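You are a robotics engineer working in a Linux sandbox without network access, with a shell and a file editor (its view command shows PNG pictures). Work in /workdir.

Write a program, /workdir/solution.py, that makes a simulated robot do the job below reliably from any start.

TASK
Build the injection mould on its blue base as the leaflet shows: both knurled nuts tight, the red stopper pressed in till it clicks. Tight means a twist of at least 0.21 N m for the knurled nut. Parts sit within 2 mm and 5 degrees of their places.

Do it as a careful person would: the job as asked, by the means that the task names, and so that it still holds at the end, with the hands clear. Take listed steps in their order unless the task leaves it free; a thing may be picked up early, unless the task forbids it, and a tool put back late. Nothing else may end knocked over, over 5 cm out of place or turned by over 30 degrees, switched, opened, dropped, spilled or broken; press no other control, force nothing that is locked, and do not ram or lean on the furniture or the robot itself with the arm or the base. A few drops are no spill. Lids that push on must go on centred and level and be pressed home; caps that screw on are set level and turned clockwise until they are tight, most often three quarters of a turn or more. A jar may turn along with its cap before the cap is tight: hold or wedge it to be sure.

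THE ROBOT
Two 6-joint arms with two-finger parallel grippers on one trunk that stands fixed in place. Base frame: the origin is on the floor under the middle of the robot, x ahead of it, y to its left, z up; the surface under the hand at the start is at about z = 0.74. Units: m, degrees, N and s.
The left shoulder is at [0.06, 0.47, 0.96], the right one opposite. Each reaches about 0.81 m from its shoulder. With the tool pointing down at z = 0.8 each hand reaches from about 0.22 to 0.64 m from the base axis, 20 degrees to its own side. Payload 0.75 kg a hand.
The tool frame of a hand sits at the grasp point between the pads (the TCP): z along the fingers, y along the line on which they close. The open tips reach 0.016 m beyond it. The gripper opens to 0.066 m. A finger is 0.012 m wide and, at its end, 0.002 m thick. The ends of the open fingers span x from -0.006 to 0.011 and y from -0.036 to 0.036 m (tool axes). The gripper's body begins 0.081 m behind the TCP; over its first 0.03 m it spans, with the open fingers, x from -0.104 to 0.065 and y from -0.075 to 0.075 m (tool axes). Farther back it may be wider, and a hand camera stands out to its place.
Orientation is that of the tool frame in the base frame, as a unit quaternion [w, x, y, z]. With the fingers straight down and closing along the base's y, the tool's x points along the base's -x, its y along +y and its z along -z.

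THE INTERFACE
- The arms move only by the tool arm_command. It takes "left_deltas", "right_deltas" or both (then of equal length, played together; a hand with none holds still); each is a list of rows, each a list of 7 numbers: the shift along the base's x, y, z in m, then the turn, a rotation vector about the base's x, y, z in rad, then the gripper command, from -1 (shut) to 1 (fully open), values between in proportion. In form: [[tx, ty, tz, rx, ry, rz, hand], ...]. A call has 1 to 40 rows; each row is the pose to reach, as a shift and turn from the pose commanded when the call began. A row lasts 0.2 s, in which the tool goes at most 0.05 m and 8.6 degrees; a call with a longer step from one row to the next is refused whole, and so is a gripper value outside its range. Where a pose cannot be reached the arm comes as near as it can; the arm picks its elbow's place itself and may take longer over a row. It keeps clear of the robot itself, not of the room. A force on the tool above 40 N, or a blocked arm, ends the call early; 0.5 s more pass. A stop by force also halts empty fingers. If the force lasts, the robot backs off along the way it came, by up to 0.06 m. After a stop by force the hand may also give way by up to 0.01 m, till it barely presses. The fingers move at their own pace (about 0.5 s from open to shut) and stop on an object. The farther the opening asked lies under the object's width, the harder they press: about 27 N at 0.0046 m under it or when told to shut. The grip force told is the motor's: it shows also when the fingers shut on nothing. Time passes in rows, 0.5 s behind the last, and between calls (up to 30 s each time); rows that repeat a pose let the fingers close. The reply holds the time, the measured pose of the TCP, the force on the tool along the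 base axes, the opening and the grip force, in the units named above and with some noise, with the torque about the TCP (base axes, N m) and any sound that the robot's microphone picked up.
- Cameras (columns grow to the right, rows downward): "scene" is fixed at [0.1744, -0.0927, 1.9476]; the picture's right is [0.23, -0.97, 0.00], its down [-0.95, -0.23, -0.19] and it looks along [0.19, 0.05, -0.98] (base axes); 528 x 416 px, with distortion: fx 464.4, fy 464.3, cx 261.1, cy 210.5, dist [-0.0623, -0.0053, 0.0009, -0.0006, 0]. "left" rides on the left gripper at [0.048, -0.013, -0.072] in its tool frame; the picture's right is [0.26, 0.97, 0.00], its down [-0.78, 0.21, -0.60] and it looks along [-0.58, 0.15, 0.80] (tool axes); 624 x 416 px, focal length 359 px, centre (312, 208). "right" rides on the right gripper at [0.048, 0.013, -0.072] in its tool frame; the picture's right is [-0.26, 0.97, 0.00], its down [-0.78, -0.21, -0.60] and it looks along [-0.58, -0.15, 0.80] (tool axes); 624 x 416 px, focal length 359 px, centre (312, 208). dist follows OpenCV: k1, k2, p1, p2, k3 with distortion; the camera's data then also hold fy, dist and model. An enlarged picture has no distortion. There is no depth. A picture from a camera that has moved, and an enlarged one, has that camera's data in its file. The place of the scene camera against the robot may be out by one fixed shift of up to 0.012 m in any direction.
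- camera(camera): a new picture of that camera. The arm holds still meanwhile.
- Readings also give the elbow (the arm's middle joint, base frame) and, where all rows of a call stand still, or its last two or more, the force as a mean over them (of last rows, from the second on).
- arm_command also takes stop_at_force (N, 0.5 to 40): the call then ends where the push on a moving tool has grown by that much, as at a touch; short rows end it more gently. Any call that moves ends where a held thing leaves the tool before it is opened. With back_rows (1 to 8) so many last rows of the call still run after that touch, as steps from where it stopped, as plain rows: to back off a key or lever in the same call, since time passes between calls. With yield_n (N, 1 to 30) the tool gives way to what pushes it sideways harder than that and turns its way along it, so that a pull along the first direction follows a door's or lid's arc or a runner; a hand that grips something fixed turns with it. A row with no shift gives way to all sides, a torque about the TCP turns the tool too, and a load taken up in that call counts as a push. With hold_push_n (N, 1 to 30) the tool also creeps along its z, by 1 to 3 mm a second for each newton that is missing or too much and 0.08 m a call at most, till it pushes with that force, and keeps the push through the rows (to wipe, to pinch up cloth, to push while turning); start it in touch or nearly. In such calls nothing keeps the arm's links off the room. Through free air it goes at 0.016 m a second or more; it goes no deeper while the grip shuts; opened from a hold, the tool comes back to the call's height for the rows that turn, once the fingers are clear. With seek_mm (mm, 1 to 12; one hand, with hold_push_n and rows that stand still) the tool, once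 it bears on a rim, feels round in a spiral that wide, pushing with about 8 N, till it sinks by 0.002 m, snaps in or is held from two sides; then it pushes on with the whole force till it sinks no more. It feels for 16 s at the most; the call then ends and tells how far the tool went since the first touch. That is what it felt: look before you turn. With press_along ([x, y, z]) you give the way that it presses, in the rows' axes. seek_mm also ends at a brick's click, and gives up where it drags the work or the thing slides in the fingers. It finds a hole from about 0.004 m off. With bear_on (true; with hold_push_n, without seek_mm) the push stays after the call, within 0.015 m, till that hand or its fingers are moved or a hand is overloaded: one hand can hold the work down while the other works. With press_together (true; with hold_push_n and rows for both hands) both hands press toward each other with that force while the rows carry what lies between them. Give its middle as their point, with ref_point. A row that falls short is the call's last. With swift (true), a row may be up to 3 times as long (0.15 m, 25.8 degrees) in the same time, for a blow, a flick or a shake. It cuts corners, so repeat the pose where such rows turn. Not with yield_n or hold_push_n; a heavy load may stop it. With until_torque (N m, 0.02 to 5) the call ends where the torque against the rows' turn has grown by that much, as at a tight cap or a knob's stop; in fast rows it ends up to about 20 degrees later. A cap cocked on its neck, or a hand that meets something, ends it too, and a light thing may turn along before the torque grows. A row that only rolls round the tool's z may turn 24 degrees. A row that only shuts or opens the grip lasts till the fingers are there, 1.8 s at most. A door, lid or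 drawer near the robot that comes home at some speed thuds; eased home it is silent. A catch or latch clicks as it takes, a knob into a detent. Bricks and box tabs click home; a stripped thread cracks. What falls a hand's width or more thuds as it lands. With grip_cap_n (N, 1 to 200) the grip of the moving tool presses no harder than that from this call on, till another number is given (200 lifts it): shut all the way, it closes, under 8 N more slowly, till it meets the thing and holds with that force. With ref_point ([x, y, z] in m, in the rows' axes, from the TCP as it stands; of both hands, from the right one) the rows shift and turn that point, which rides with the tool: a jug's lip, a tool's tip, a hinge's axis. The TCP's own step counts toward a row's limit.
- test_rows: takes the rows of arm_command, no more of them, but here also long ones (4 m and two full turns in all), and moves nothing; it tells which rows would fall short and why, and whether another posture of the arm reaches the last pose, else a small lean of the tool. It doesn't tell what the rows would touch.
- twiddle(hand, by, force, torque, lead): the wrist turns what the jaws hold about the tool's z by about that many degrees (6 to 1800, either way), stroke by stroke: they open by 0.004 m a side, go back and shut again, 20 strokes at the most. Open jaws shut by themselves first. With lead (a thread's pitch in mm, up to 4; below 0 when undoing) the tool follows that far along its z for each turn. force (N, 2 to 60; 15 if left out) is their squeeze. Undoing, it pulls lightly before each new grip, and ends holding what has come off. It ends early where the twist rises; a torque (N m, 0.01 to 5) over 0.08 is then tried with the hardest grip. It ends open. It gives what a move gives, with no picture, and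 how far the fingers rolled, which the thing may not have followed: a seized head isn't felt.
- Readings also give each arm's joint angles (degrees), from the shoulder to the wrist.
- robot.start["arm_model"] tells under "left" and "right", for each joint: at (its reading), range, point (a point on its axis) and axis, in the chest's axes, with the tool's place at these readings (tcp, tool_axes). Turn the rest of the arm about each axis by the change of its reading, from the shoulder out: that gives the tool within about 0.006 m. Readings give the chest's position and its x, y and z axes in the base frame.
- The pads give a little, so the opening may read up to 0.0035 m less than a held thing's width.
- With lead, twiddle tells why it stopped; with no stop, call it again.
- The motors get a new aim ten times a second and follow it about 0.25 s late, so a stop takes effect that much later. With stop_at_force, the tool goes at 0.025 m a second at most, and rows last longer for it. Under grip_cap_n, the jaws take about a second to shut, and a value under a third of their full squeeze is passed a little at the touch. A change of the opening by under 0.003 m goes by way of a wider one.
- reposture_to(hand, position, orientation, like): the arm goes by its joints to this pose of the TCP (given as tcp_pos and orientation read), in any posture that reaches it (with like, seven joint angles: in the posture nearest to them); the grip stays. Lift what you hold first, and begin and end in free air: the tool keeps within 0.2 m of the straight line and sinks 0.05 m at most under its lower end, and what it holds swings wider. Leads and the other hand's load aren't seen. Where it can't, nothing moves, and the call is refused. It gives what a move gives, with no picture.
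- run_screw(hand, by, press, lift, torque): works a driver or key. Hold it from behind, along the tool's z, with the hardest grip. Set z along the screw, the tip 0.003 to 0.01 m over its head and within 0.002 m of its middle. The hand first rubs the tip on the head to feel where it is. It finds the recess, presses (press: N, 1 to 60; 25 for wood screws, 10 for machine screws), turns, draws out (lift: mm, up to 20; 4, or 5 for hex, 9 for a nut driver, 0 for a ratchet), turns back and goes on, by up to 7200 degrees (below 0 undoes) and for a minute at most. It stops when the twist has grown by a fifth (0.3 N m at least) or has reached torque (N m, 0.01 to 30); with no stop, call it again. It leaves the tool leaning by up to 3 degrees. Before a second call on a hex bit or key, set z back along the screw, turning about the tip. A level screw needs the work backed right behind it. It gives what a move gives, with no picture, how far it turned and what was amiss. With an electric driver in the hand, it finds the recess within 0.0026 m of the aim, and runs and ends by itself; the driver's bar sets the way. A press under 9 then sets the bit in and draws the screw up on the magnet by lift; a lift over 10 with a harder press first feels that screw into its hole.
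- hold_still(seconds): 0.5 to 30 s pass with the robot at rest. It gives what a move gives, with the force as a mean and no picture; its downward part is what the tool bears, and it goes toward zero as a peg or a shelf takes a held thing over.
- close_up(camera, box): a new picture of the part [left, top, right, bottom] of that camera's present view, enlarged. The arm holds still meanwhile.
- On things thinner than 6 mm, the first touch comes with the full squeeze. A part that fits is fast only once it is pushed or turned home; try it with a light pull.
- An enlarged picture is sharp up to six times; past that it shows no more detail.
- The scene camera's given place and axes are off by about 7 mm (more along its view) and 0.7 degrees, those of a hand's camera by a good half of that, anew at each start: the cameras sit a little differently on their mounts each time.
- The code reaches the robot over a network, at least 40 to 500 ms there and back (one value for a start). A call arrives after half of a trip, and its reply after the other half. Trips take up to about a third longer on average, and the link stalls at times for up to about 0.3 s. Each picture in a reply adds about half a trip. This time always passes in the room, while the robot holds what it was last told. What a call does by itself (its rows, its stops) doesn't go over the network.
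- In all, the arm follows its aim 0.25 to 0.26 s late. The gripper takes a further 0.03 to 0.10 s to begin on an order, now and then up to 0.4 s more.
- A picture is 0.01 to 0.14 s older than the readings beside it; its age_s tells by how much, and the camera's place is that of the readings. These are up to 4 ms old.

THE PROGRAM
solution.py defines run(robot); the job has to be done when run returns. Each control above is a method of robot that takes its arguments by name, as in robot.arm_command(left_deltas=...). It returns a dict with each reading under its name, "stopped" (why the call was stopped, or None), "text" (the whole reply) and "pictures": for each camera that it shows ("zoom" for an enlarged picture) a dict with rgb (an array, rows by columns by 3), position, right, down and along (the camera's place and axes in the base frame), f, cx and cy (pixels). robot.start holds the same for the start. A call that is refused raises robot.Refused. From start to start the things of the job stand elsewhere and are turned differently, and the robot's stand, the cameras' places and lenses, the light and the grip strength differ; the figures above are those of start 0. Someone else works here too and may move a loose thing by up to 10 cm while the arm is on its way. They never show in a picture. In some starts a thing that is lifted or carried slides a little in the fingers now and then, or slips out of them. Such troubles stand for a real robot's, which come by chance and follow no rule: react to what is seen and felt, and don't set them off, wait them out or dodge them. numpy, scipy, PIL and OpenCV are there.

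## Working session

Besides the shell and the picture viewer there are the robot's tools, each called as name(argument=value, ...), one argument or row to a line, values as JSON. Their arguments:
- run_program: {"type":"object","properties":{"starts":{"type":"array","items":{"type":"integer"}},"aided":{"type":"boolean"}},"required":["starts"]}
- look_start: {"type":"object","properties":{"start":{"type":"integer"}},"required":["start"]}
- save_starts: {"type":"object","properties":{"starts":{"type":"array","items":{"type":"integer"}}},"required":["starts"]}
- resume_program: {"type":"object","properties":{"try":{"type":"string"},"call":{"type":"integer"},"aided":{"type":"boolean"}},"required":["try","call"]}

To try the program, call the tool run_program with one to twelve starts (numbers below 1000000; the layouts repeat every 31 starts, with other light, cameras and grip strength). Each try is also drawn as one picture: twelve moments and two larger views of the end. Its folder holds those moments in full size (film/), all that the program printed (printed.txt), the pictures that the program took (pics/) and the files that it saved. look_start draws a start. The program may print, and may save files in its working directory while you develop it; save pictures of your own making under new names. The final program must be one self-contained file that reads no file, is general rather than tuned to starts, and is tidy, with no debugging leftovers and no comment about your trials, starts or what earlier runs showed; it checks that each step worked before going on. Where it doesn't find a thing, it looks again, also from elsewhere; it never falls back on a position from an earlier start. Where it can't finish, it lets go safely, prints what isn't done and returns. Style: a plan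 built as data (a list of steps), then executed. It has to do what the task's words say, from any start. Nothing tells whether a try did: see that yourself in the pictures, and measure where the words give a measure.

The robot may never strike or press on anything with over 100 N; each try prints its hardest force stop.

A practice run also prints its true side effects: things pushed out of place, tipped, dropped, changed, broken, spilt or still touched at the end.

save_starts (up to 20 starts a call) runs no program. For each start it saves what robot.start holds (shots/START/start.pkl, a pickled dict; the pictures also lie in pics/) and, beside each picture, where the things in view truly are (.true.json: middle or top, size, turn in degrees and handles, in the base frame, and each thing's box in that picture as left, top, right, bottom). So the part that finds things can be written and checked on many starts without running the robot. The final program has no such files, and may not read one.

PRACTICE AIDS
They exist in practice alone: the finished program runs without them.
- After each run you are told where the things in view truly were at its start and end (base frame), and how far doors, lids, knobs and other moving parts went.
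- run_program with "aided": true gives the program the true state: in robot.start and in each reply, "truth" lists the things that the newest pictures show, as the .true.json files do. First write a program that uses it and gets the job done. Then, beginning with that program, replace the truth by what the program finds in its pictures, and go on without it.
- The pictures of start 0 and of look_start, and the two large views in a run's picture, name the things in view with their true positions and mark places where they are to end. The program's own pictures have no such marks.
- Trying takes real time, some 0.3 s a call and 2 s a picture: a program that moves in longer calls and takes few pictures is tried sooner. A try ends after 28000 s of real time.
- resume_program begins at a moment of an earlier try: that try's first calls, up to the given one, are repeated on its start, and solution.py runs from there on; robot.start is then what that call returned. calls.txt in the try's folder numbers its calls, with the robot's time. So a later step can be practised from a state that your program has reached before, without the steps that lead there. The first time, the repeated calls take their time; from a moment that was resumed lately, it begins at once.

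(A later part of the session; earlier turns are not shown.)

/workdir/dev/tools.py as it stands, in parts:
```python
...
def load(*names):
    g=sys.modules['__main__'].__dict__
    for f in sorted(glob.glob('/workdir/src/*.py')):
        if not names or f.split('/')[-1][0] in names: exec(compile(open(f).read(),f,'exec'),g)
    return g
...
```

View /tmp/m1.png

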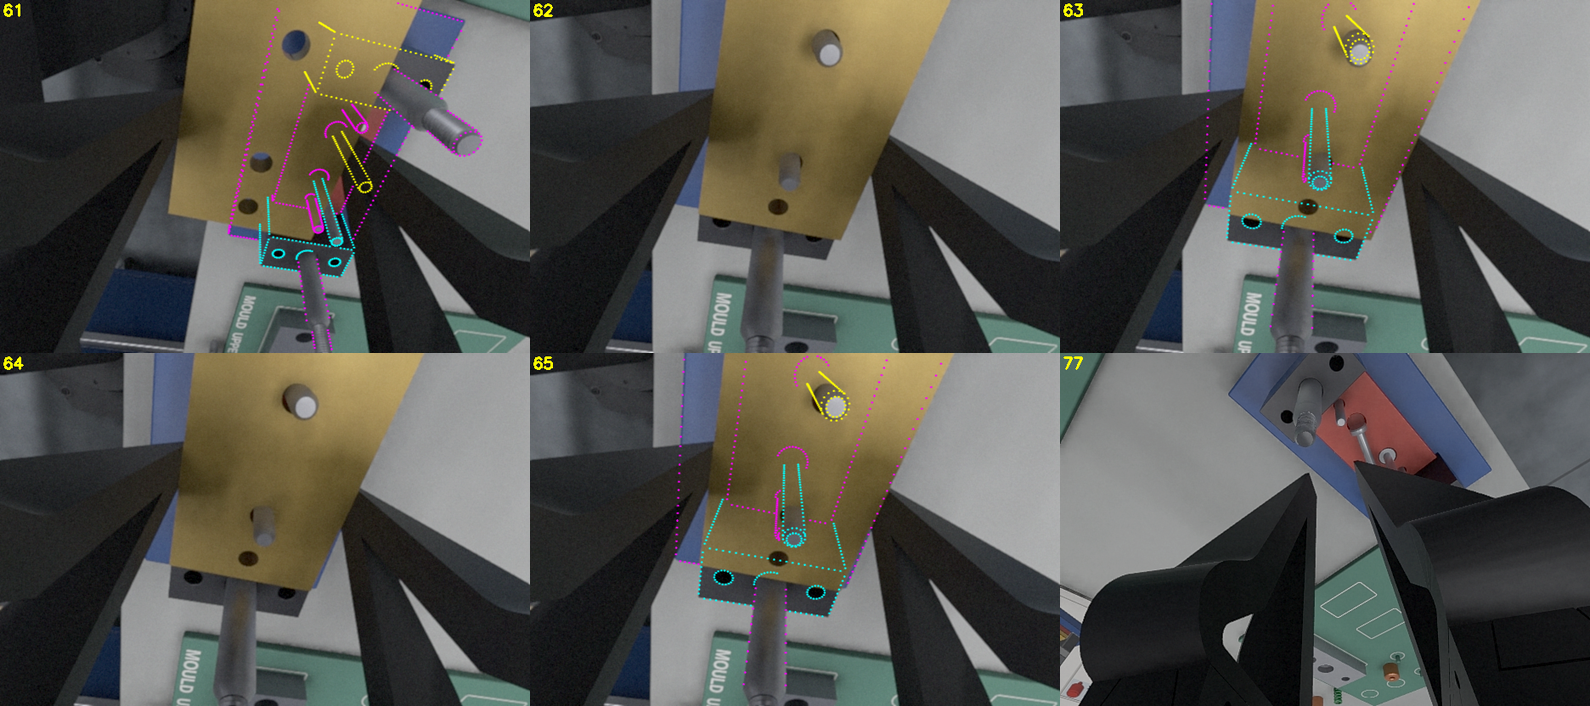

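```bash
cd /workdir && export OMP_NUM_THREADS=1; cat dev/tools.py | head -120; python3 - <<'E'
import pickle
log,notes=pickle.load(open('runs/017_start1/log.pkl','rb'))
for i in range(205,246):
    n,kw,r=log[i]
    if r.get('pictures'):
        print(i,[(t['name'][:9],t['centre'],t['yaw'],t['tilt'],t['foot_top_z']) for t in r['truth'] if t['name'] in('mould base','retainer plate')])
print([t for t in log[216][2]['truth'] if t['name']=='retainer plate'])
E
sed -n '/STEP put the retainer plate over the pins 1/,/TROUBLE/p' runs/017_start1/notes.txt | grep -E "follow|sunk" | tr -s ' ' | cut -c1-150 | head -36
```

```text
import glob,pickle,sys,json,time
def load(*names):
    g=sys.modules['__main__'].__dict__
    for f in sorted(glob.glob('/workdir/src/*.py')):
        if not names or f.split('/')[-1][0] in names: exec(compile(open(f).read(),f,'exec'),g)
    return g
import numpy as np,cv2
np.set_printoptions(suppress=True,linewidth=200,precision=3)
def draw(view,items,scale=1,im=None):
    g=sys.modules['__main__'].__dict__
    if im is None: im=cv2.resize((255*(view.rgb/255.)**0.7).astype(np.uint8),None,fx=scale,fy=scale,interpolation=cv2.INTER_CUBIC)
    for k,(sh,T) in enumerate(items):
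        t=g['Trace'](view,sh,T)
        for p in (t.pixels+0.5)*scale-0.5: cv2.circle(im,(int(p[0]*16),int(p[1]*16)),12,[(255,0,255),(0,255,255),(255,255,0)][k%3],-1,cv2.LINE_AA,4)
    return im
def show(ims,cols=3,scale=1,out='/tmp/m.png'):
    sys.path.insert(0,'/workdir');from mont import mont
    mont(ims,out,cols,scale)
def truth(s):
    return json.load(open(f'/workdir/shots/{s%31}/pics/000_scene.true.json'))['things']
def pic(run,n,dark=True):
    g=sys.modules['__main__'].__dict__
    f=glob.glob(f'/workdir/runs/{run}/pics/{n}*.png')[0]
    c=json.load(open(f[:-3]+'json'));c['rgb']=cv2.imread(f)[...,::-1];v=g['View'](c)
    if dark:
        m=(v.rgb.max(2)>42).astype(np.uint8);v.free=cv2.erode(m|cv2.morphologyEx(m,cv2.MORPH_CLOSE,np.ones((35,35),np.uint8)),np.ones((7,7),np.uint8))
    return v
def measure(build,par,obs,sig=1.5,reaches=(12,8,6,4,3,3,2),pri=(20,20,20,8,8,8)):
    """obs: list of [view,frame]; returns refined params"""
    from scipy.spatial import cKDTree
    g=sys.modules['__main__'].__dict__
    names=list(par);x0=np.array([par[k] for k in names],float);x=x0.copy();n=len(x);P=g['stiffness'](*pri)
    for reach in reaches:
      for wd in (0.7,0.45):
        sh=build(**dict(zip(names,x)));shs=[build(**dict(zip(names,x+0.01*np.eye(n)[k]))) for k in range(n)]
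        N=n+6*len(obs);H=np.zeros((N,N));b=np.zeros(N);H[:n,:n]=np.eye(n)/sig**2;b[:n]=(x0-x)/sig**2;sc=[]
        for i,(v,T) in enumerate(obs):
            t=g['Trace'](v,sh,T,getattr(v,'screens',()));t.search(reach);w,tr=t.misses(T,reach*wd);J=np.zeros((len(w),N));J[:,n+6*i:n+6*i+6]=t.slopes(T)
            eye=g['carry'](g['inv'](T),v.eye)
            for k,s2 in enumerate(shs):
                o=s2.outline(eye,v.focal*1e-3>2.8*np.linalg.norm(eye))[:,:3];d,j=cKDTree(o).query(t.local);ok=d<5e-5
                J[:,k]=ok*((v.pixels(g['carry'](T,o[j]))-t.pixels)*t.across).sum(1)/0.01
            W=J.T*tr*t.weight/(reach*wd*.8)**2;H+=W@J;b+=W@w;H[n+6*i:n+6*i+6,n+6*i:n+6*i+6]+=P;sc.append((t.misses(T,2)[1]*t.weight).sum()/t.weight.sum())
        d=np.linalg.solve(H,b);x+=d[:n]
        for i,o in enumerate(obs): o[1]=g['nudge'](o[1],d[n+6*i:n+6*i+6])
    sd=np.sqrt(np.diag(np.linalg.inv(H)))[:n]
    print(' '.join(f'{k}={a:.2f}({s:.2f})' for k,a,s in zip(names,x,sd)),'score',np.round(np.mean(sc),3),len(sc))
    return build(**dict(zip(names,x)))
import os
if os.path.exists('/tmp/m.png'): os.remove('/tmp/m.png')
def runlog(d):
    """[(call, kwargs, reply)], notes; reply pictures carry 'file'"""
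    if not d.startswith('/'): d='/workdir/runs/'+d
    log,notes=pickle.load(open(d+'/log.pkl','rb'))
    files=sorted([f for f in glob.glob(d+'/pics/*.png') if not f.split('/')[-1].startswith('000_')],key=lambda f:int(f.split('/')[-1].split('_')[0]));k=0
    for n,kw,r in log:
        if isinstance(r,str): continue
        for c,p in r['pictures'].items():
            if n=='start': p['file']=f'{d}/pics/000_{c}.png'
            else: p['file']=files[k] if k<len(files) else None;k+=1
    return log,notes
def rgb(p):
    return dict(p,rgb=cv2.imread(p['file'])[...,::-1])
def note(*a,**kw): print(*[np.round(x,2) if isinstance(x,(np.ndarray,float)) else x for x in a])
def survey(d,n=None):
    g=sys.modules['__main__'].__dict__
    log,_=runlog(d);S=[g['Sight'](log[0][2],h) for h in('left','right')]
    return S,[[g['Shot'](rgb(r['pictures'][h]),s.linkage.read(log[i-1][2],h),log[i-1][2][h+'_grip_width']) for i,(c,kw,r) in enumerate(log) if c=='camera' and kw['camera']==h][:n] for s,h in zip(S,('left','right'))],log
def calibrated(s,run='010'):
    """bench, sights, views (frames refined on the trays), log; cached"""
    g=sys.modules['__main__'].__dict__
    S,shots,log=survey(f'{run}_start{s}');f=f'/workdir/runs/{run}_start{s}/cal.pkl'
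    if not os.path.exists(f):
        b=g['calibrate'](S,shots);fr=[g['anchored'](v,b).frame for x,own in zip(S,shots) for v in map(x.view,own)]
        pickle.dump((b,[(x.linkage.errors,x.mount,x.backdrop) for x in S],fr),open(f,'wb'))
    b,c,fr=pickle.load(open(f,'rb'))
    for x,e in zip(S,c): x.linkage.errors,x.mount,x.backdrop=e
    V=[x.view(sh) for x,own in zip(S,shots) for sh in own]
    for v,F in zip(V,fr): v.frame=F
    return b,S,V,log
os.environ['OMP_NUM_THREADS']='1'
def truths(log,b=None,s=None):
    """all true things seen in a log; centres moved into the calibrated frame when b, s are given"""
    g=sys.modules['__main__'].__dict__;D=[]
    for n,kw,r in log:
        if isinstance(r,str): continue
        for t in r.get('truth') or []:
            if not any(d['name']==t['name'] and np.linalg.norm(np.subtract(d['centre'],t['centre']))<.004 for d in D): D.append(dict(t))
    for t in truth(s) if s is not None else []:
        if not any(d['name']==t['name'] and np.linalg.norm(np.subtract(d['centre'],t['centre']))<.004 for d in D): D.append(dict(t))
    if b is not None:
        for t in D: t['c']=g['carry'](b.frame,np.array(t['centre'])-offset(s)*(1 if s%31 else .5)-[.485,-.025,.74])
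    return D
def offset(s):
    p=[t['centre'] for t in truth(s) if t['name']=='ejector pin'];c=[t['centre'] for t in truth(s) if t['name']=='core plate'][0]
    y=max(q[1] for q in p)
    if len(p)==1 and y-c[1]<0.115: y+=0.06
    return np.array([p[0][0]-0.46,y-0.345,0])
def scene_of(s):
    g=sys.modules['__main__'].__dict__;run='010' if s<12 else '011'
    b,S,V,log=calibrated(s,run)
    class R: start=log[0][2]
    A=[g['Arm'](R,h) for h in('left','right')]
    for a,x in zip(A,S): a.sight,a.linkage=x,x.linkage;a.q=a.aim=a.angles(a.rest)
    sc=g['Scene'](b,g['find_leaflet'](V,b.frame));K={k.name:k for k in g['KINDS']}
    for n,f,m in pickle.load(open(f'/workdir/runs/{run}_start{s}/found.pkl','rb')):
        if n=='mould base': sc.base=K[n].resting(g['rot']([0,0,g['heading'](f[:3,0])]),np.r_[f[:2,3],.74])
        else: sc.loose.append(g['Part'](K[n],f))
    sc.loose+=[g['Part'](g['PIN'],g['PIN'].resting(np.eye(3),p)) for p in b.pins]
    return A,sc
def plot(sets,title='',xl=None,yl=None,size=(400,300)):
    """sets: list of (x,y) arrays -> image"""
    im=np.full((size[1],size[0],3),255,np.uint8);A=np.hstack([np.array(s) for s in sets])
    xl=xl or (A[0].min(),A[0].max());yl=yl or (A[1].min(),A[1].max())
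    P=lambda x,y:(int(30+(x-xl[0])/(xl[1]-xl[0])*(size[0]-40)),int(size[1]-15-(y-yl[0])/(yl[1]-yl[0])*(size[1]-30)))
    for x in np.linspace(*xl,5): cv2.line(im,P(x,yl[0]),P(x,yl[1]),(210,)*3);cv2.putText(im,'%.3g'%x,(P(x,0)[0]-14,size[1]-3),0,.35,(0,0,0))
    for y in np.linspace(*yl,5): cv2.line(im,P(xl[0],y),P(xl[1],y),(210,)*3);cv2.putText(im,'%.2g'%y,(0,P(0,y)[1]),0,.35,(0,0,0))
    for k,s in enumerate(sets):
        for x,y in zip(*s): cv2.circle(im,P(np.clip(x,*xl),np.clip(y,*yl)),2,[(220,0,0),(0,150,0),(0,0,230),(230,150,0),(0,0,0),(200,0,200)][k%6],-1)
    cv2.putText(im,title,(40,11),0,.42,(0,0,0));return im
208 [('mould bas', [0.343, 0.006, 0.803], -89.0, 0, [0.74, 0.866]), ('retainer ', [0.291, 0.059, 0.854], -92.0, 1, [0.849, 0.859])]
209 [('mould bas', [0.343, 0.006, 0.803], -89.0, 0, [0.74, 0.866]), ('retainer ', [0.291, 0.059, 0.854], -92.0, 1, [0.849, 0.859])]
216 [('mould bas', [0.343, 0.006, 0.803], -89.0, 0, [0.74, 0.866]), ('retainer ', [0.344, 0.005, 0.81], -91.0, 1, [0.805, 0.815])]
217 [('mould bas', [0.343, 0.006, 0.803], -89.0, 0, [0.74, 0.866]), ('retainer ', [0.344, 0.005, 0.81], -91.0, 1, [0.805, 0.815])]
224 [('mould bas', [0.343, 0.006, 0.803], -89.0, 0, [0.74, 0.866]), ('retainer ', [0.342, 0.005, 0.809], -91.0, 2, [0.803, 0.815])]
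225 [('mould bas', [0.343, 0.006, 0.803], -89.0, 0, [0.74, 0.866]), ('retainer ', [0.342, 0.005, 0.809], -91.0, 2, [0.803, 0.815])]
232 [('mould bas', [0.343, 0.006, 0.803], -89.0, 0, [0.74, 0.866]), ('retainer ', [0.343, 0.003, 0.811], -91.0, 1, [0.805, 0.817])]
233 [('mould bas', [0.343, 0.006, 0.803], -89.0, 0, [0.74, 0.866]), ('retainer ', [0.343, 0.003, 0.811], -91.0, 1, [0.805, 0.817])]
240 [('mould bas', [0.343, 0.006, 0.803], -89.0, 0, [0.74, 0.866]), ('retainer ', [0.343, 0.003, 0.809], -91.0, 0, [0.805, 0.814])]
241 [('mould bas', [0.343, 0.006, 0.803], -89.0, 0, [0.74, 0.866]), ('retainer ', [0.343, 0.003, 0.809], -91.0, 0, [0.805, 0.814])]
[{'name': 'retainer plate', 'centre': [0.344, 0.005, 0.81], 'size': [0.086, 0.05, 0.009], 'yaw': -91.0, 'tilt': 1, 'foot_top_z': [0.805, 0.815]}]
 435.9 c201 p58 follow left 24 miss [-0.4 -0. -0.1] [-0.01 0.01 0.02 0.02 0.06 0.3 ] F [5.5, -0.6, -2.7] w 15.8 
 439.1 c204 p59 follow left 5 miss [ 0.4 -0.2 0.4] [-0. 0.01 -0.12 -0.06 0.16 0.02] F [-3.6, -0.1, 2.3] w 59.8 
 441.0 c205 p59 follow left 5 miss [0.9 0. 0.5] [-0.02 -0.05 -0.06 0.04 -0.1 0.05] F [-0.9, -0.6, 1.2] w 59.8 
 450.6 c207 p59 follow left 35 miss [0.5 0.3 0.7] [ 0.05 -0.23 0.26 0.04 -0.27 0.11] F [1.0, -0.2, 1.1] w 49.5 
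 456.1 c210 p61 follow left 20 miss [-0.2 0.4 0.2] [-0.02 -0.28 0.49 0.08 -0.35 -0.07] F [0.1, -1.5, 0.6] w 49.5 
 457.6 c211 p61 follow left 3 miss [-1.2 -0. -1.5] [-0.01 0.12 0.07 -0.26 0.01 0.01] F [-3.0, 4.5, -0.8] w 49.5 
 460.1 c212 p61 follow left 8 miss [-0.9 0.6 -1.7] [ 0.02 0.09 0.16 -0.2 0.01 -0.01] F [-1.2, 1.5, 0.7] w 49.5 
 460.1 c212 p61 sunk 80 [-0.98 0.69 78.32] OK
 461.7 c213 p61 follow left 4 miss [-0.4 -0.3 0. ] [-0.01 0.01 -0.01 -0.11 -0.02 -0.01] F [-0.6, -1.1, 0.5] w 49.5 
 464.4 c214 p61 follow left 9 miss [ 0.1 -1. 7.5] [-0.01 -0.63 -0.27 -0.1 0.56 0.01] F [0.2, -0.8, 12.2] w 49.5 
 464.4 c214 p61 sunk 53 [ 0.14 -1.06 60.29] BLOCKED
 466.0 c215 p61 follow left 4 miss [ 0. -0.3 -0.6] [ 0. 0.15 -0.19 -0.04 0.08 0. ] F [0.5, -1.3, -4.6] w 49.5 
 469.2 c218 p63 follow left 9 miss [ 1.5 -1.6 7.9] [ 0.05 -0.76 -0.1 0. 0.08 0.12] F [-4.0, 8.0, 7.7] w 49.5 
 469.2 c218 p63 sunk 53 [ 1.54 -1.7 60.47] BLOCKED
 471.0 c219 p63 follow left 4 miss [ 0.7 -1.2 2.3] [-0.02 -0.1 -0.28 0.07 0.05 -0.03] F [-0.1, 0.6, -3.8] w 49.5 
 474.0 c220 p63 follow left 11 miss [ 0.2 -1.3 7.9] [ 0.02 -0.7 -0.2 -0.2 0.44 0.08] F [-1.7, 2.8, 9.9] w 49.5 
 474.0 c220 p63 sunk 53 [ 0.12 -1.38 60.56] BLOCKED
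 475.7 c221 p63 follow left 4 miss [-0.9 -0.1 -1.1] [-0.02 0.11 0.01 -0.16 0.02 -0.09] F [2.0, -3.3, -2.4] w 49.5 
 478.4 c222 p63 follow left 9 miss [ 0.9 -0.8 4.9] [ 0.02 -0.6 0.2 0.06 -0.15 -0. ] F [0.1, 0.9, 2.9] w 49.7 
 478.4 c222 p63 sunk 53 [ 1.45 -0.15 57.72] BLOCKED
 480.0 c223 p63 follow left 4 miss [ 0.4 -0.7 1.3] [ 0. -0.2 0.11 -0. -0.24 0.02] F [0.6, -1.1, -3.5] w 49.5 
 483.2 c226 p65 follow left 9 miss [ 0.5 -2. 8.4] [-0.02 -0.49 -0.72 -0.12 0.8 0.06] F [3.3, -6.5, 2.2] w 49.5 
 483.2 c226 p65 sunk 53 [-0.24 -2.21 61.15] BLOCKED
 484.8 c227 p65 follow left 4 miss [-0.3 -0.3 1. ] [-0.03 -0.32 0.42 -0.03 -0.4 -0.23] F [1.3, -3.0, -3.7] w 49.5 
 487.7 c228 p65 follow left 10 miss [-0.3 0.7 5.4] [ 0.04 -0.59 0.07 -0.1 0.56 -0.09] F [-3.0, 5.5, 8.1] w 49.5 
 487.7 c228 p65 sunk 53 [ 0.23 0.39 58.38] BLOCKED
 489.4 c229 p65 follow left 4 miss [ 0.2 -0.7 1.1] [ 0.03 -0.14 0.06 -0.15 -0.17 0.13] F [3.8, -6.9, -2.4] w 49.5 
 492.1 c230 p65 follow left 9 miss [ 0.5 -0.4 7.8] [ 0.02 -0.67 -0.24 0.02 0.68 -0.02] F [0.2, 0.7, 11.4] w 49.5 
 492.1 c230 p65 sunk 53 [ 0.4 -0.37 60.55] BLOCKED
 493.7 c231 p65 follow left 4 miss [ 0.8 -0.8 1.2] [ 0.03 0.07 -0.36 -0.01 0.15 -0.05] F [0.3, 0.4, -3.1] w 49.5 
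 497.2 c234 p67 follow left 10 miss [ 1.5 -1.8 8.3] [ 0.06 -0.85 -0. -0.05 -0.05 -0.22] F [-2.9, 5.7, 6.6] w 49.5 
 497.2 c234 p67 sunk 53 [ 0.81 -3.3 60.84] BLOCKED
 498.8 c235 p67 follow left 4 miss [ 0.5 -3.1 2.9] [-0.1 -0.31 0.02 -0.02 -0.66 0.07] F [3.1, -6.5, -4.1] w 49.5 
 501.9 c236 p67 follow left 11 miss [-1.1 -0.5 5.6] [-0.01 -0.65 0.14 -0.32 0.3 -0.2 ] F [-2.9, 2.8, 8.1] w 49.5 
 501.9 c236 p67 sunk 53 [ 0.34 0.02 58.45] BLOCKED
 503.6 c237 p67 follow left 4 miss [ 1.1 -1.4 1.3] [ 0.08 -0.13 -0.01 -0.16 -0.41 -0.03] F [4.7, -7.2, -3.5] w 49.5 
```

```bash
cd /workdir && cat src/j_scene.py src/i_plan.py
```

```text
# ---------------------------------------------------------------- what is known of the bench

class Part:
    """A loose part. One that was seen only just now is recognised again more readily."""

    def __init__(self, kind, frame, fresh=False):
        self.kind, self.frame, self.fresh = kind, frame, fresh


class Scene:
    """The fixed things, the mould as far as it is built, the loose parts, and those that are missing."""

    def __init__(self, bench, leaflet):
        self.bench, self.floors = bench, [(bench.trays.blocks(), np.eye(4))]
        self.fixtures = [(bench.trays.pegs(), np.eye(4)), (LEAFLET, leaflet)]
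        self.base, self.placed = None, False  # the pose of the mould's base, and whether it stands within easy reach
        self.fitted = {}                      # for each seat that is filled, its part's pose against the base
        self.loose = [Part(PIN, PIN.resting(np.eye(3), place)) for place in bench.pins]
        self.missing = [Part(kind, None) for kind in KINDS + TWINS if kind is not PIN]
        self.decoys = []                      # places where a part seemed to be but was not

    def mould(self):
        shape = Shape().join(BASE.shape, np.eye(4))
        for seat, frame in self.fitted.items():
            shape.join(seat.kind.shape, frame)
        return shape

    def standing(self):
        """The base's pose, set flat on the table."""
        return BASE.resting(level(self.base)[:3, :3], np.r_[self.base[:2, 3], TABLE])

    def target(self, seat):
        """Where a part has to go to meet its mates as they lie."""
        mates = [frame for other, frame in self.fitted.items() if other.kind is seat.mates] or [np.eye(4)]
        along = mates[1][:3, 3] - mates[0][:3, 3] if len(mates) > 1 else mates[0][:3, 0]
        middle = pose(rot(Z * wrap(heading(along), np.pi)), np.mean(mates, 0)[:3, 3] * [1, 1, 0])
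        return level(self.base @ middle @ seat.frame)

    def parts(self, but=None):
        """The kind and the pose of each part whose place is known."""
        built = [(BASE, np.eye(4))] + [(seat.kind, frame) for seat, frame in self.fitted.items()]
        return ([(kind, self.base @ frame) for kind, frame in built if not self.lacks(BASE)]
                + [(part.kind, part.frame) for part in self.loose if part is not but])

    def things(self, but=None):
        return self.fixtures + [(kind.shape, frame) for kind, frame in self.parts(but)]

    def relief(self, but=None, also=()):
        return Relief(self.floors + self.things(but) + list(also))

    def seat(self, part, seat, off=np.zeros(6)):
        self.loose.remove(part)
        self.fitted[seat] = nudge(seat.frame, off)

    def unseat(self, kind):
        """Counts the fitted parts of a kind as loose again."""
        self.loose += [Part(kind, self.base @ self.fitted.pop(seat), True) for seat in list(self.fitted) if seat.kind is kind]

    def lacks(self, kind):
        return any(part.kind is kind for part in self.missing)

    def lose(self, part):
        self.loose = [other for other in self.loose if other is not part]
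        self.missing.append(part)
        self.decoys += [part.frame[:3, 3]] * part.fresh

    def search(self, views, parts, least=LIKELY):
        """Takes up those of the missing parts that the views show; they may lie on other parts."""
        paints = {part.kind.paint for part in parts}
        floors = [(kind.shape.blocks(), frame) for kind, frame in self.parts() if not kind.round and kind.paint not in paints]
        others = [(kind.shape if kind.round or kind.paint in paints else kind.shape.pegs(), frame) for kind, frame in self.parts()]
        known = self.fixtures + [(shape, frame) for shape, frame in others if shape.solids()]
        for kind, frame, merit in Search(views, self.bench.frame, self.floors + floors, known, self.decoys).find([part.kind for part in parts]):
            note("found", kind.name, frame[:3, 3] / MM, "tilt %d" % (angle_between(frame[:3, 2], Z) / DEG), merit, **(dict(view=views[-1].frame, items=[(kind.name, frame)]) if len(parts) < 3 else {}))
            if merit >= least:
                self.missing.remove(next(part for part in parts if part.kind is kind and part in self.missing))
                if kind is BASE:
                    self.base, self.placed = BASE.like(frame, frame if self.base is None else self.base), False
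                else:
                    self.loose.append(Part(kind, frame, len(parts) < 4))

    def lane(self, site):
        """The floor that the base sweeps on its way to a site, with a margin, as a tall thing."""
        corners = np.array([(x, y, z) for x, y in pair(0.104, 0.064) for z in (-0.06, -0.04)])
        return Shape().hull(np.vstack([carry(frame, corners) for frame in (self.base, site)]) / MM), np.eye(4)

    def in_lane(self, site):
        planes = self.lane(site)[0].hulls[0][1]
        planes = planes[np.abs(planes[:, 2]) < 0.5]
        return [part for part in self.loose if (carry(part.frame, part.kind.points) @ planes[:, :3].T + planes[:, 3]).max(1).min() < 0]

    def site_cost(self, arms, site):
        """How awkward it is to build at a site: the plates that go deep and both nuts need an upright hand."""
        total = 0
        for x, z, favoured, weight in ((0, 0.1, 0, 3), (-0.058, 0.145, 1, 1), (0.058, 0.145, 1, 1)):
            tool = pose(DOWN, np.r_[carry(site, x * X)[:2], TABLE + z])
            total += weight * min(0.015 / max(arm.linkage.slack(tool) - 0.004, 1e-4) + 0.7 * (k != favoured) for k, arm in enumerate(arms))
        return total

    def best_site(self, arms):
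        """Where between the trays the mould is best built; None if it does well where it stands."""
        base, corners, sites = self.standing(), np.array([(x, y, 0) for x, y in pair(0.09, 0.05)]), []
        for x, y, yaw in itertools.product(np.arange(-0.145, 0.02, 0.012), np.arange(-0.03, 0.031, 0.01), (-102, -96, -90, -84, -78)):
            local = pose(rot(Z * yaw * DEG), (x, y, base[2, 3] - TABLE))
            if off_trays(carry(local, corners)).min() > 0.009 and on_table(carry(local, corners), 0.012).all():
                sites.append(BASE.like(self.bench.frame @ local, base))
        options = [(self.site_cost(arms, site) + 0.3 + 0.15 * len(self.in_lane(site)) + norm(gap(site, base)), site)
                   for site in sorted(sites, key=lambda site: self.site_cost(arms, site))[:60]]
        return min([(self.site_cost(arms, base), None)] + options, key=lambda option: option[0])[1]


# ---------------------------------------------------------------- planning grasps and ways

PLAY = 10 * MM     # how much wider than a part the fingers open for it
REGRASP = 2.5      # the cost of putting a part down and taking it up again
NEVER = 1e3        # the cost of what cannot be done

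Grasps = namedtuple("Grasps", "poses girths costs")
Station = namedtuple("Station", "frames rise cost lean", defaults=[62 * DEG])  # equal poses of a part, how far it must rise from there
Move = namedtuple("Move", "arm girth pick target frame")  # the tool's pose at the pick; the next station, and the part's pose there


def box_skin(ranges, step):
    grid = np.stack(np.meshgrid(*[np.linspace(a, b, int((b - a) / step) + 2) for a, b in ranges]), -1).reshape(-1, len(ranges))
    return grid[np.isclose(grid[:, :, None], ranges).any((1, 2))]


@functools.lru_cache(None)
def body_points(side):
    """Points on the gripper behind its fingers: rail, camera and its stalk, motor, bracket and wrist."""
    camera = side * 14.5 + np.array([-13, 13])
    boxes = (((-24, 18), (-77, 77), (-100, -72)), ((40, 66), camera, (-93, -67)), ((18, 40), camera / 2, (-95, -76)),
             ((-42, 15), (-25, 25), (-140, -87)), ((-125, -60), (-35, 35), (-150, -97)), ((-60, 35), (-40, 40), (-230, -140)))
    return np.vstack([box_skin(box, 10 if box[2][1] > -90 else 14) for box in boxes]) * MM


@functools.lru_cache(None)
def finger_points(girth):
    """Points on the space that the fingers sweep as they close on a part."""
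    sections, points = np.vstack([FINGER, (-75, -22, 18, 8, 30)])[::-1], []
    for z in (*range(16, -10, -3), *range(-12, -75, -7)):
        back, front, inner, outer = (np.interp(z, sections[:, 0], column) for column in sections.T[1:])
        ring = box_skin(((back, front), (girth / 2 / MM + inner + 1, (girth + PLAY) / 2 / MM + outer)), 6)
        points += [np.c_[ring * [1, side], np.full(len(ring), z)] for side in (-1, 1)]
    return np.vstack(points) * MM


def grasp(point, lean, behind=4 * MM, pad=TIP[0]):
    """The tool's pose with the point between its pads, that far behind their tips."""
    return pose(hand_turn(0, lean), point) @ shift((-pad, 0, behind - TIP[2]))


@functools.lru_cache(None)
def grasps_of(kind):
    """The ways to hold a part across its y axis, a spacer block across its x axis too, and a short round part by its ends."""
    bottom, top = kind.shape.rods[-1][3:] if kind.round else np.array([-0.5, 0.5]) * kind.size[2]
    sides = [(0, 2 * kind.shape.rods[-1][2] if kind.round else kind.size[1])] + [(90, kind.size[0])] * (kind is SPACER)
    leans = np.arange(-45, 46, 5) if kind.plate else np.arange(-180, 180, 5)
    depths = [(depth, behind) for depth, behind in ((3, 2), (3.5, 3.5), (5.5, 4), (8, 2), (8, 6), (10, 4), (11, 6.5), (20, 4))
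              if depth * MM < 0.56 * (top - bottom)]
    asides = (0, -8, 8, -16, 16, -22, 22) if kind.plate else (0,)
    found = []
    for (turn, girth), lean, (depth, behind), aside in itertools.product(sides, leans, depths, asides):
        point = (aside * MM, 0, top - depth * MM if abs(lean) <= 90 else bottom + depth * MM)
        found.append((pose(rot(Z * turn * DEG)) @ grasp(point, lean * DEG, behind * MM, 0 if kind is NUT else TIP[0]), round(girth, 4),
                      8 / (depth + behind) + abs(aside) * (0.01 + 0.15 * kind.mass) + 0.3 * (girth > 0.03)))
    if kind.round and 0.015 < kind.size[2] < 0.04:
        found.append((pose(rot(X * 90 * DEG)) @ grasp(0 * X, 0, 3 * MM), round(kind.size[2], 4), 1.5))
    return Grasps(*map(np.array, zip(*found)))


def tool_costs(arm, tools, girths, rise, relief=None, most=62 * DEG):
    """How awkward each of these poses of the tool is for the arm, and, given the relief, how tight."""
    linkage = arm.linkage
    q = linkage.angles(tools) - linkage.errors[:6]
    slack = np.minimum(linkage.slack(tools), linkage.slack(shift(Z * rise) @ tools))
    lean, skewed = np.arccos(np.clip(-tools[..., 2, 2], -1, 1)), np.abs(tools[..., 2, 1])
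    spare = np.minimum(q - linkage.limits[:, 0], linkage.limits[:, 1] - q)
    possible = (spare > np.array([8, 1, 8, 70, 8, 10]) * DEG).all(-1) & (q[..., 4] > 14 * DEG)
    possible &= (slack > 0.006) & (lean < most) & (skewed < 0.5)
    cramped = 0.012 / np.maximum(linkage.slack(tools), 0.006) + 4 * np.maximum(30 * DEG - q[..., 4], 0) + 15 * np.maximum(4 * DEG - spare[..., 1], 0)
    costs = np.where(possible, 0.6 * lean + 3 * skewed + cramped + 0.12 * np.abs(q[..., 5]), NEVER)
    for girth in np.unique(girths) if relief else ():
        chosen = possible & (girths == girth)
        for points, margin, least, cost in ((finger_points(girth), 1.5, 0.7 * MM, NEVER), (body_points(linkage.side), 4, 3 * MM, NEVER),
                                            (finger_points(girth), 6, 0, 0.6), (body_points(linkage.side), 12, 8 * MM, 0.5)):
            costs[chosen] += cost * (relief.clearance(tools[chosen], points, margin) < least)
            chosen &= costs < NEVER
    return costs


def route(arms, kind, stations, goals, relief):
    """The first move on the cheapest way of a part from the first station to one of the goals, or None."""
    grasps = grasps_of(kind)

    def rate(station, relief=None):
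        tools = (station.frames[:, None] @ kind.spins).reshape(-1, 1, 4, 4) @ grasps.poses
        return tools, np.array([tool_costs(arm, tools, grasps.girths, station.rise, relief, station.lean) for arm in arms]) + (grasps.costs + station.cost) / 2

    checked = {0: rate(stations[0], relief)}
    costs = np.array([(checked.get(k) or rate(station))[1].min(1).ravel() for k, station in enumerate(stations)])
    while True:
        totals, ways, options = np.r_[0, np.full(len(stations) - 1, NEVER)], [[0]] * len(stations), []
        for _ in range(4):
            taken = totals[:, None] + costs
            brought = taken.min(0) + costs + REGRASP
            totals, ways = brought.min(1), [ways[before] + [k] for k, before in enumerate(taken.argmin(0)[brought.argmin(1)])]
            options += [(totals[goal], ways[goal]) for goal in goals]
        total, way = min(options, default=(NEVER, []))
        if total >= NEVER:
            return None
        if all(k in checked for k in way):
            arm, index = divmod((costs[0] + costs[way[1]]).argmin(), len(grasps.costs))
            pick, place = (tools[own[arm, :, index].argmin(), index] for tools, own in (checked[0], checked[way[1]]))
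            note("  route", kind.name, way, total, arms[arm].hand, "lean %d %d" % tuple(angle_between(t[:3, 2], -Z) / DEG for t in (pick, place)), "slack %d %d" % tuple(arms[arm].linkage.slack(t) / MM for t in (pick, place)), "roll %d %d" % tuple(arms[arm].angles(t)[5] / DEG for t in (pick, place)), "tip", carry(grasps.poses[index], [0.0025, 0, 0.016]) / MM, "checked", len(checked), len(stations))
            return Move(arms[arm], grasps.girths[index], pick, way[1], place @ inv(pick) @ stations[0].frames[0])
        for k in set(way) - set(checked):
            checked[k] = rate(stations[k], relief)
            costs[k] = checked[k][1].min(1).ravel()


def cheapest_pose(arm, stations, relief):
    """The best pose at one of the stations for the part as the arm holds it now, or None."""
    options = [(NEVER, None)]
    for station in stations:
        frames = (station.frames[:, None, None] @ arm.held.flips[:, None] @ arm.held.spins).reshape(-1, 4, 4)
        costs = tool_costs(arm, shift(3 * MM * Z) @ frames @ inv(arm.grip), arm.girth, station.rise, relief, station.lean + 3 * DEG)
        options.append((costs.min() + station.cost, frames[costs.argmin()]))
    return min(options, key=lambda option: option[0])[1]


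def dragged(frame, point, step, count):
    """The poses of a plate as a point of it is drawn on by so many equal steps."""
    frames = [frame]
    for _ in range(count):
        lever = frames[-1][:3, :3] @ point * [1, 1, 0]
        frames.append(shift(step) @ about(carry(frames[-1], point), np.cross(lever, step) / (0.039 ** 2 + lever @ lever)) @ frames[-1])
    return np.array(frames)


def drag_for(arms, kind, frame, bench, relief):
    """How shut fingers in a hole can draw a plate to where it can be grasped: the arm, its two poses, and the plate's new pose."""
    grasps = grasps_of(kind)
    handy = grasps.poses[grasps.costs < grasps.costs.min() + 0.4]

    def ease(frame, relief=None):
        tools = (frame @ kind.spins[:, None] @ handy).reshape(-1, 4, 4)
        return min(tool_costs(arm, tools, grasps.girths[0], 0.03, relief, 22 * DEG).min() for arm in arms)

    options, floor = [], TABLE + (10 if frame[2, 3] - kind.size[2] / 2 > TABLE + 2 * MM else 2) * MM
    for x, way in itertools.product(kind.hooks, spokes(24)):
        hole = np.array([x * MM, 0, np.sign(frame[2, 2]) * (kind.size[2] / 2 - 6 * MM)])
        frames = dragged(frame, hole, 0.01 * way, 12)
        fouled = [np.sum(relief.under(carry(end, kind.points), 5) > floor) for end in frames]
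        for count, end in enumerate(frames[1:], 1):
            if fouled[count] > 0.9 * fouled[count - 1] or not on_table(carry(inv(bench), end[:3, 3]), 0.022):
                break
            uneven = np.ptp(relief.under(end[:3, 3] + 0.015 * spokes(8))) > MM or relief.under(end[:3, 3]) != relief.under(frame[:3, 3])
            flat = kind.resting(level(end)[:3, :3], np.r_[end[:2, 3], relief.under(end[:3, 3])])
            options.append((ease(flat) + 0.03 * count + uneven + 0.01 * fouled[count], flat, carry(frame, hole), carry(end, hole) + 0.006 * way))
    turns = np.array([pose(hand_turn(yaw * DEG, lean * DEG)) for yaw in range(0, 360, 15) for lean in range(0, 41, 5)]) @ shift(-TIP)
    drags = [(NEVER, None)]
    for cost, end, *places in sorted(options, key=lambda option: option[0])[:40]:
        cost += ease(end, relief) - ease(end)
        for arm in arms:
            costs = sum(tool_costs(arm, shift(place) @ turns, 0.0, 0.02, relief) for place in places) / 2
            drags.append((cost + costs.min(), (arm, *(shift(place) @ turns[costs.argmin()] for place in places), end)))
    note("  drag", len(options), min(drag[0] for drag in drags))
    return min(drags, key=lambda drag: drag[0])[1]


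def pillar_hold(arm, base, site, relief):
    """The tool's pose against the base for drawing it by the pillar on the arm's own side, or None."""
    outward = np.sign(-arm.linkage.side * base[1, 0])
    holds = np.array([pose(rot(Z * (heading(-outward * X) + yaw * DEG)), 0.058 * outward * X) @ grasp(z * Z, lean * DEG, 8 * MM)
                      for yaw in range(-70, 71, 10) for lean in range(25, 61, 5) for z in (-0.01, 0.005, 0.02, 0.035)])
    costs = tool_costs(arm, base @ holds, PILLAR + 6 * MM, 0.03, relief) + tool_costs(arm, site @ holds, PILLAR, 0.03) + 20 * holds[:, 2, 3]
    note("  hold", costs.min(), holds[costs.argmin()][:3, 2:].T.ravel())
    return holds[costs.argmin()] if costs.min() < NEVER / 2 else None


def free_stations(kind, bench, relief):
    """Places where the part could rest on the table or a tray, near either arm and between them."""
    places = np.stack(np.mgrid[0.24:0.66:0.015, -0.56:0.62:0.015, 0:1], -1).reshape(-1, 3)
    places[:, 2] = relief.under(places)
    places = places[(relief.under(places, 12) < TABLE + 0.01) & on_table(carry(inv(bench), places), 0.02 + kind.size.max() / 2)]
    crowded = sum(relief.under(places[:, None] + radius * spokes(16), 12).max(1) > TABLE + 0.06 for radius in (0.03, 0.05, 0.07))
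    stations = []
    for turn in itertools.chain(*lies(kind)):
        footprint = places[:, None] + box_skin([(-size / 2 - 0.004, size / 2 + 0.004) for size in kind.size], 0.012) @ turn.T
        lowest = relief.under(footprint).min(1) + MM
        costs = NEVER * (relief.under(footprint, 8).max(1) > lowest) + 0.7 * (relief.under(footprint, 24).max(1) > TABLE + 0.01) + 0.2 * crowded
        unsteady = kind in (SPRUE, STOPPER) and turn[2, 2] > 0.5
        for anchor in [(x, side * y) for x, y in ((0.42, 0.27), (0.36, 0.1), (0.46, 0.11), (0.42, 0.04)) for side in (-1, 1)]:
            best = (costs + 8 * np.linalg.norm((places[:, :2] - anchor) * [0.6, 1], axis=1)).argmin()
            if costs[best] < NEVER:
                stations.append(Station(kind.resting(turn, places[best])[None], 0.03, costs[best] + 1.5 * unsteady))
                costs[best] = NEVER
    return stations


def way_to(arm, goal, relief):
    """The rows that take the tool up, across just clear of all that is in the way, and down to the goal."""
    points = np.vstack([body_points(arm.linkage.side), finger_points(round(arm.width, 3)), finger_points(round(arm.opening, 3)), arm.cargo])
    shares = np.linspace(0, 1, 41)
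    direct = np.array([arm.sight.tool(q, arm.load) for q in arm.q + shares[:, None] * (arm.angles(goal) - arm.q)])
    inward = (arm.linkage.shoulder - direct[:, :3, 3]) * [1, 1, 0] * np.minimum(4 * np.minimum(shares, 1 - shares), 1)[:, None]
    options = []
    for detour in (0, 0.08, 0.16, 0.28):
        tools = direct.copy()
        tools[:, :3, 3] += detour * inward
        need = np.maximum(0.018 - relief.clearance(tools, points, 18), 0)
        lift = np.minimum(np.maximum.accumulate(need), np.maximum.accumulate(need[::-1])[::-1])
        passed = np.r_[0, np.cumsum([norm(gap(a, b) * [1, 1, 0, 0.3, 0.3, 0.3]) for a, b in zip(tools[1:], tools)])]
        lift = (lift - 0.6 * np.maximum(np.abs(passed - passed[:, None]) - 0.02, 0)).max(1)
        tools[:, 2, 3] += lift
        options.append((lift.max() + 0.25 * detour, tools))
    tools = min(options, key=lambda option: option[0])[1]
    legs = [(arm.line(arm.tool, tools[0]), 0.7), ([arm.angles(tool) for tool in tools], 1.0), (arm.line(tools[-1], goal), 0.6)]
    return [q for leg, speed in legs if np.ptp(leg, axis=0).max() > 0.2 * DEG for q in arm.timed(leg, speed)] or [arm.angles(goal)]
```

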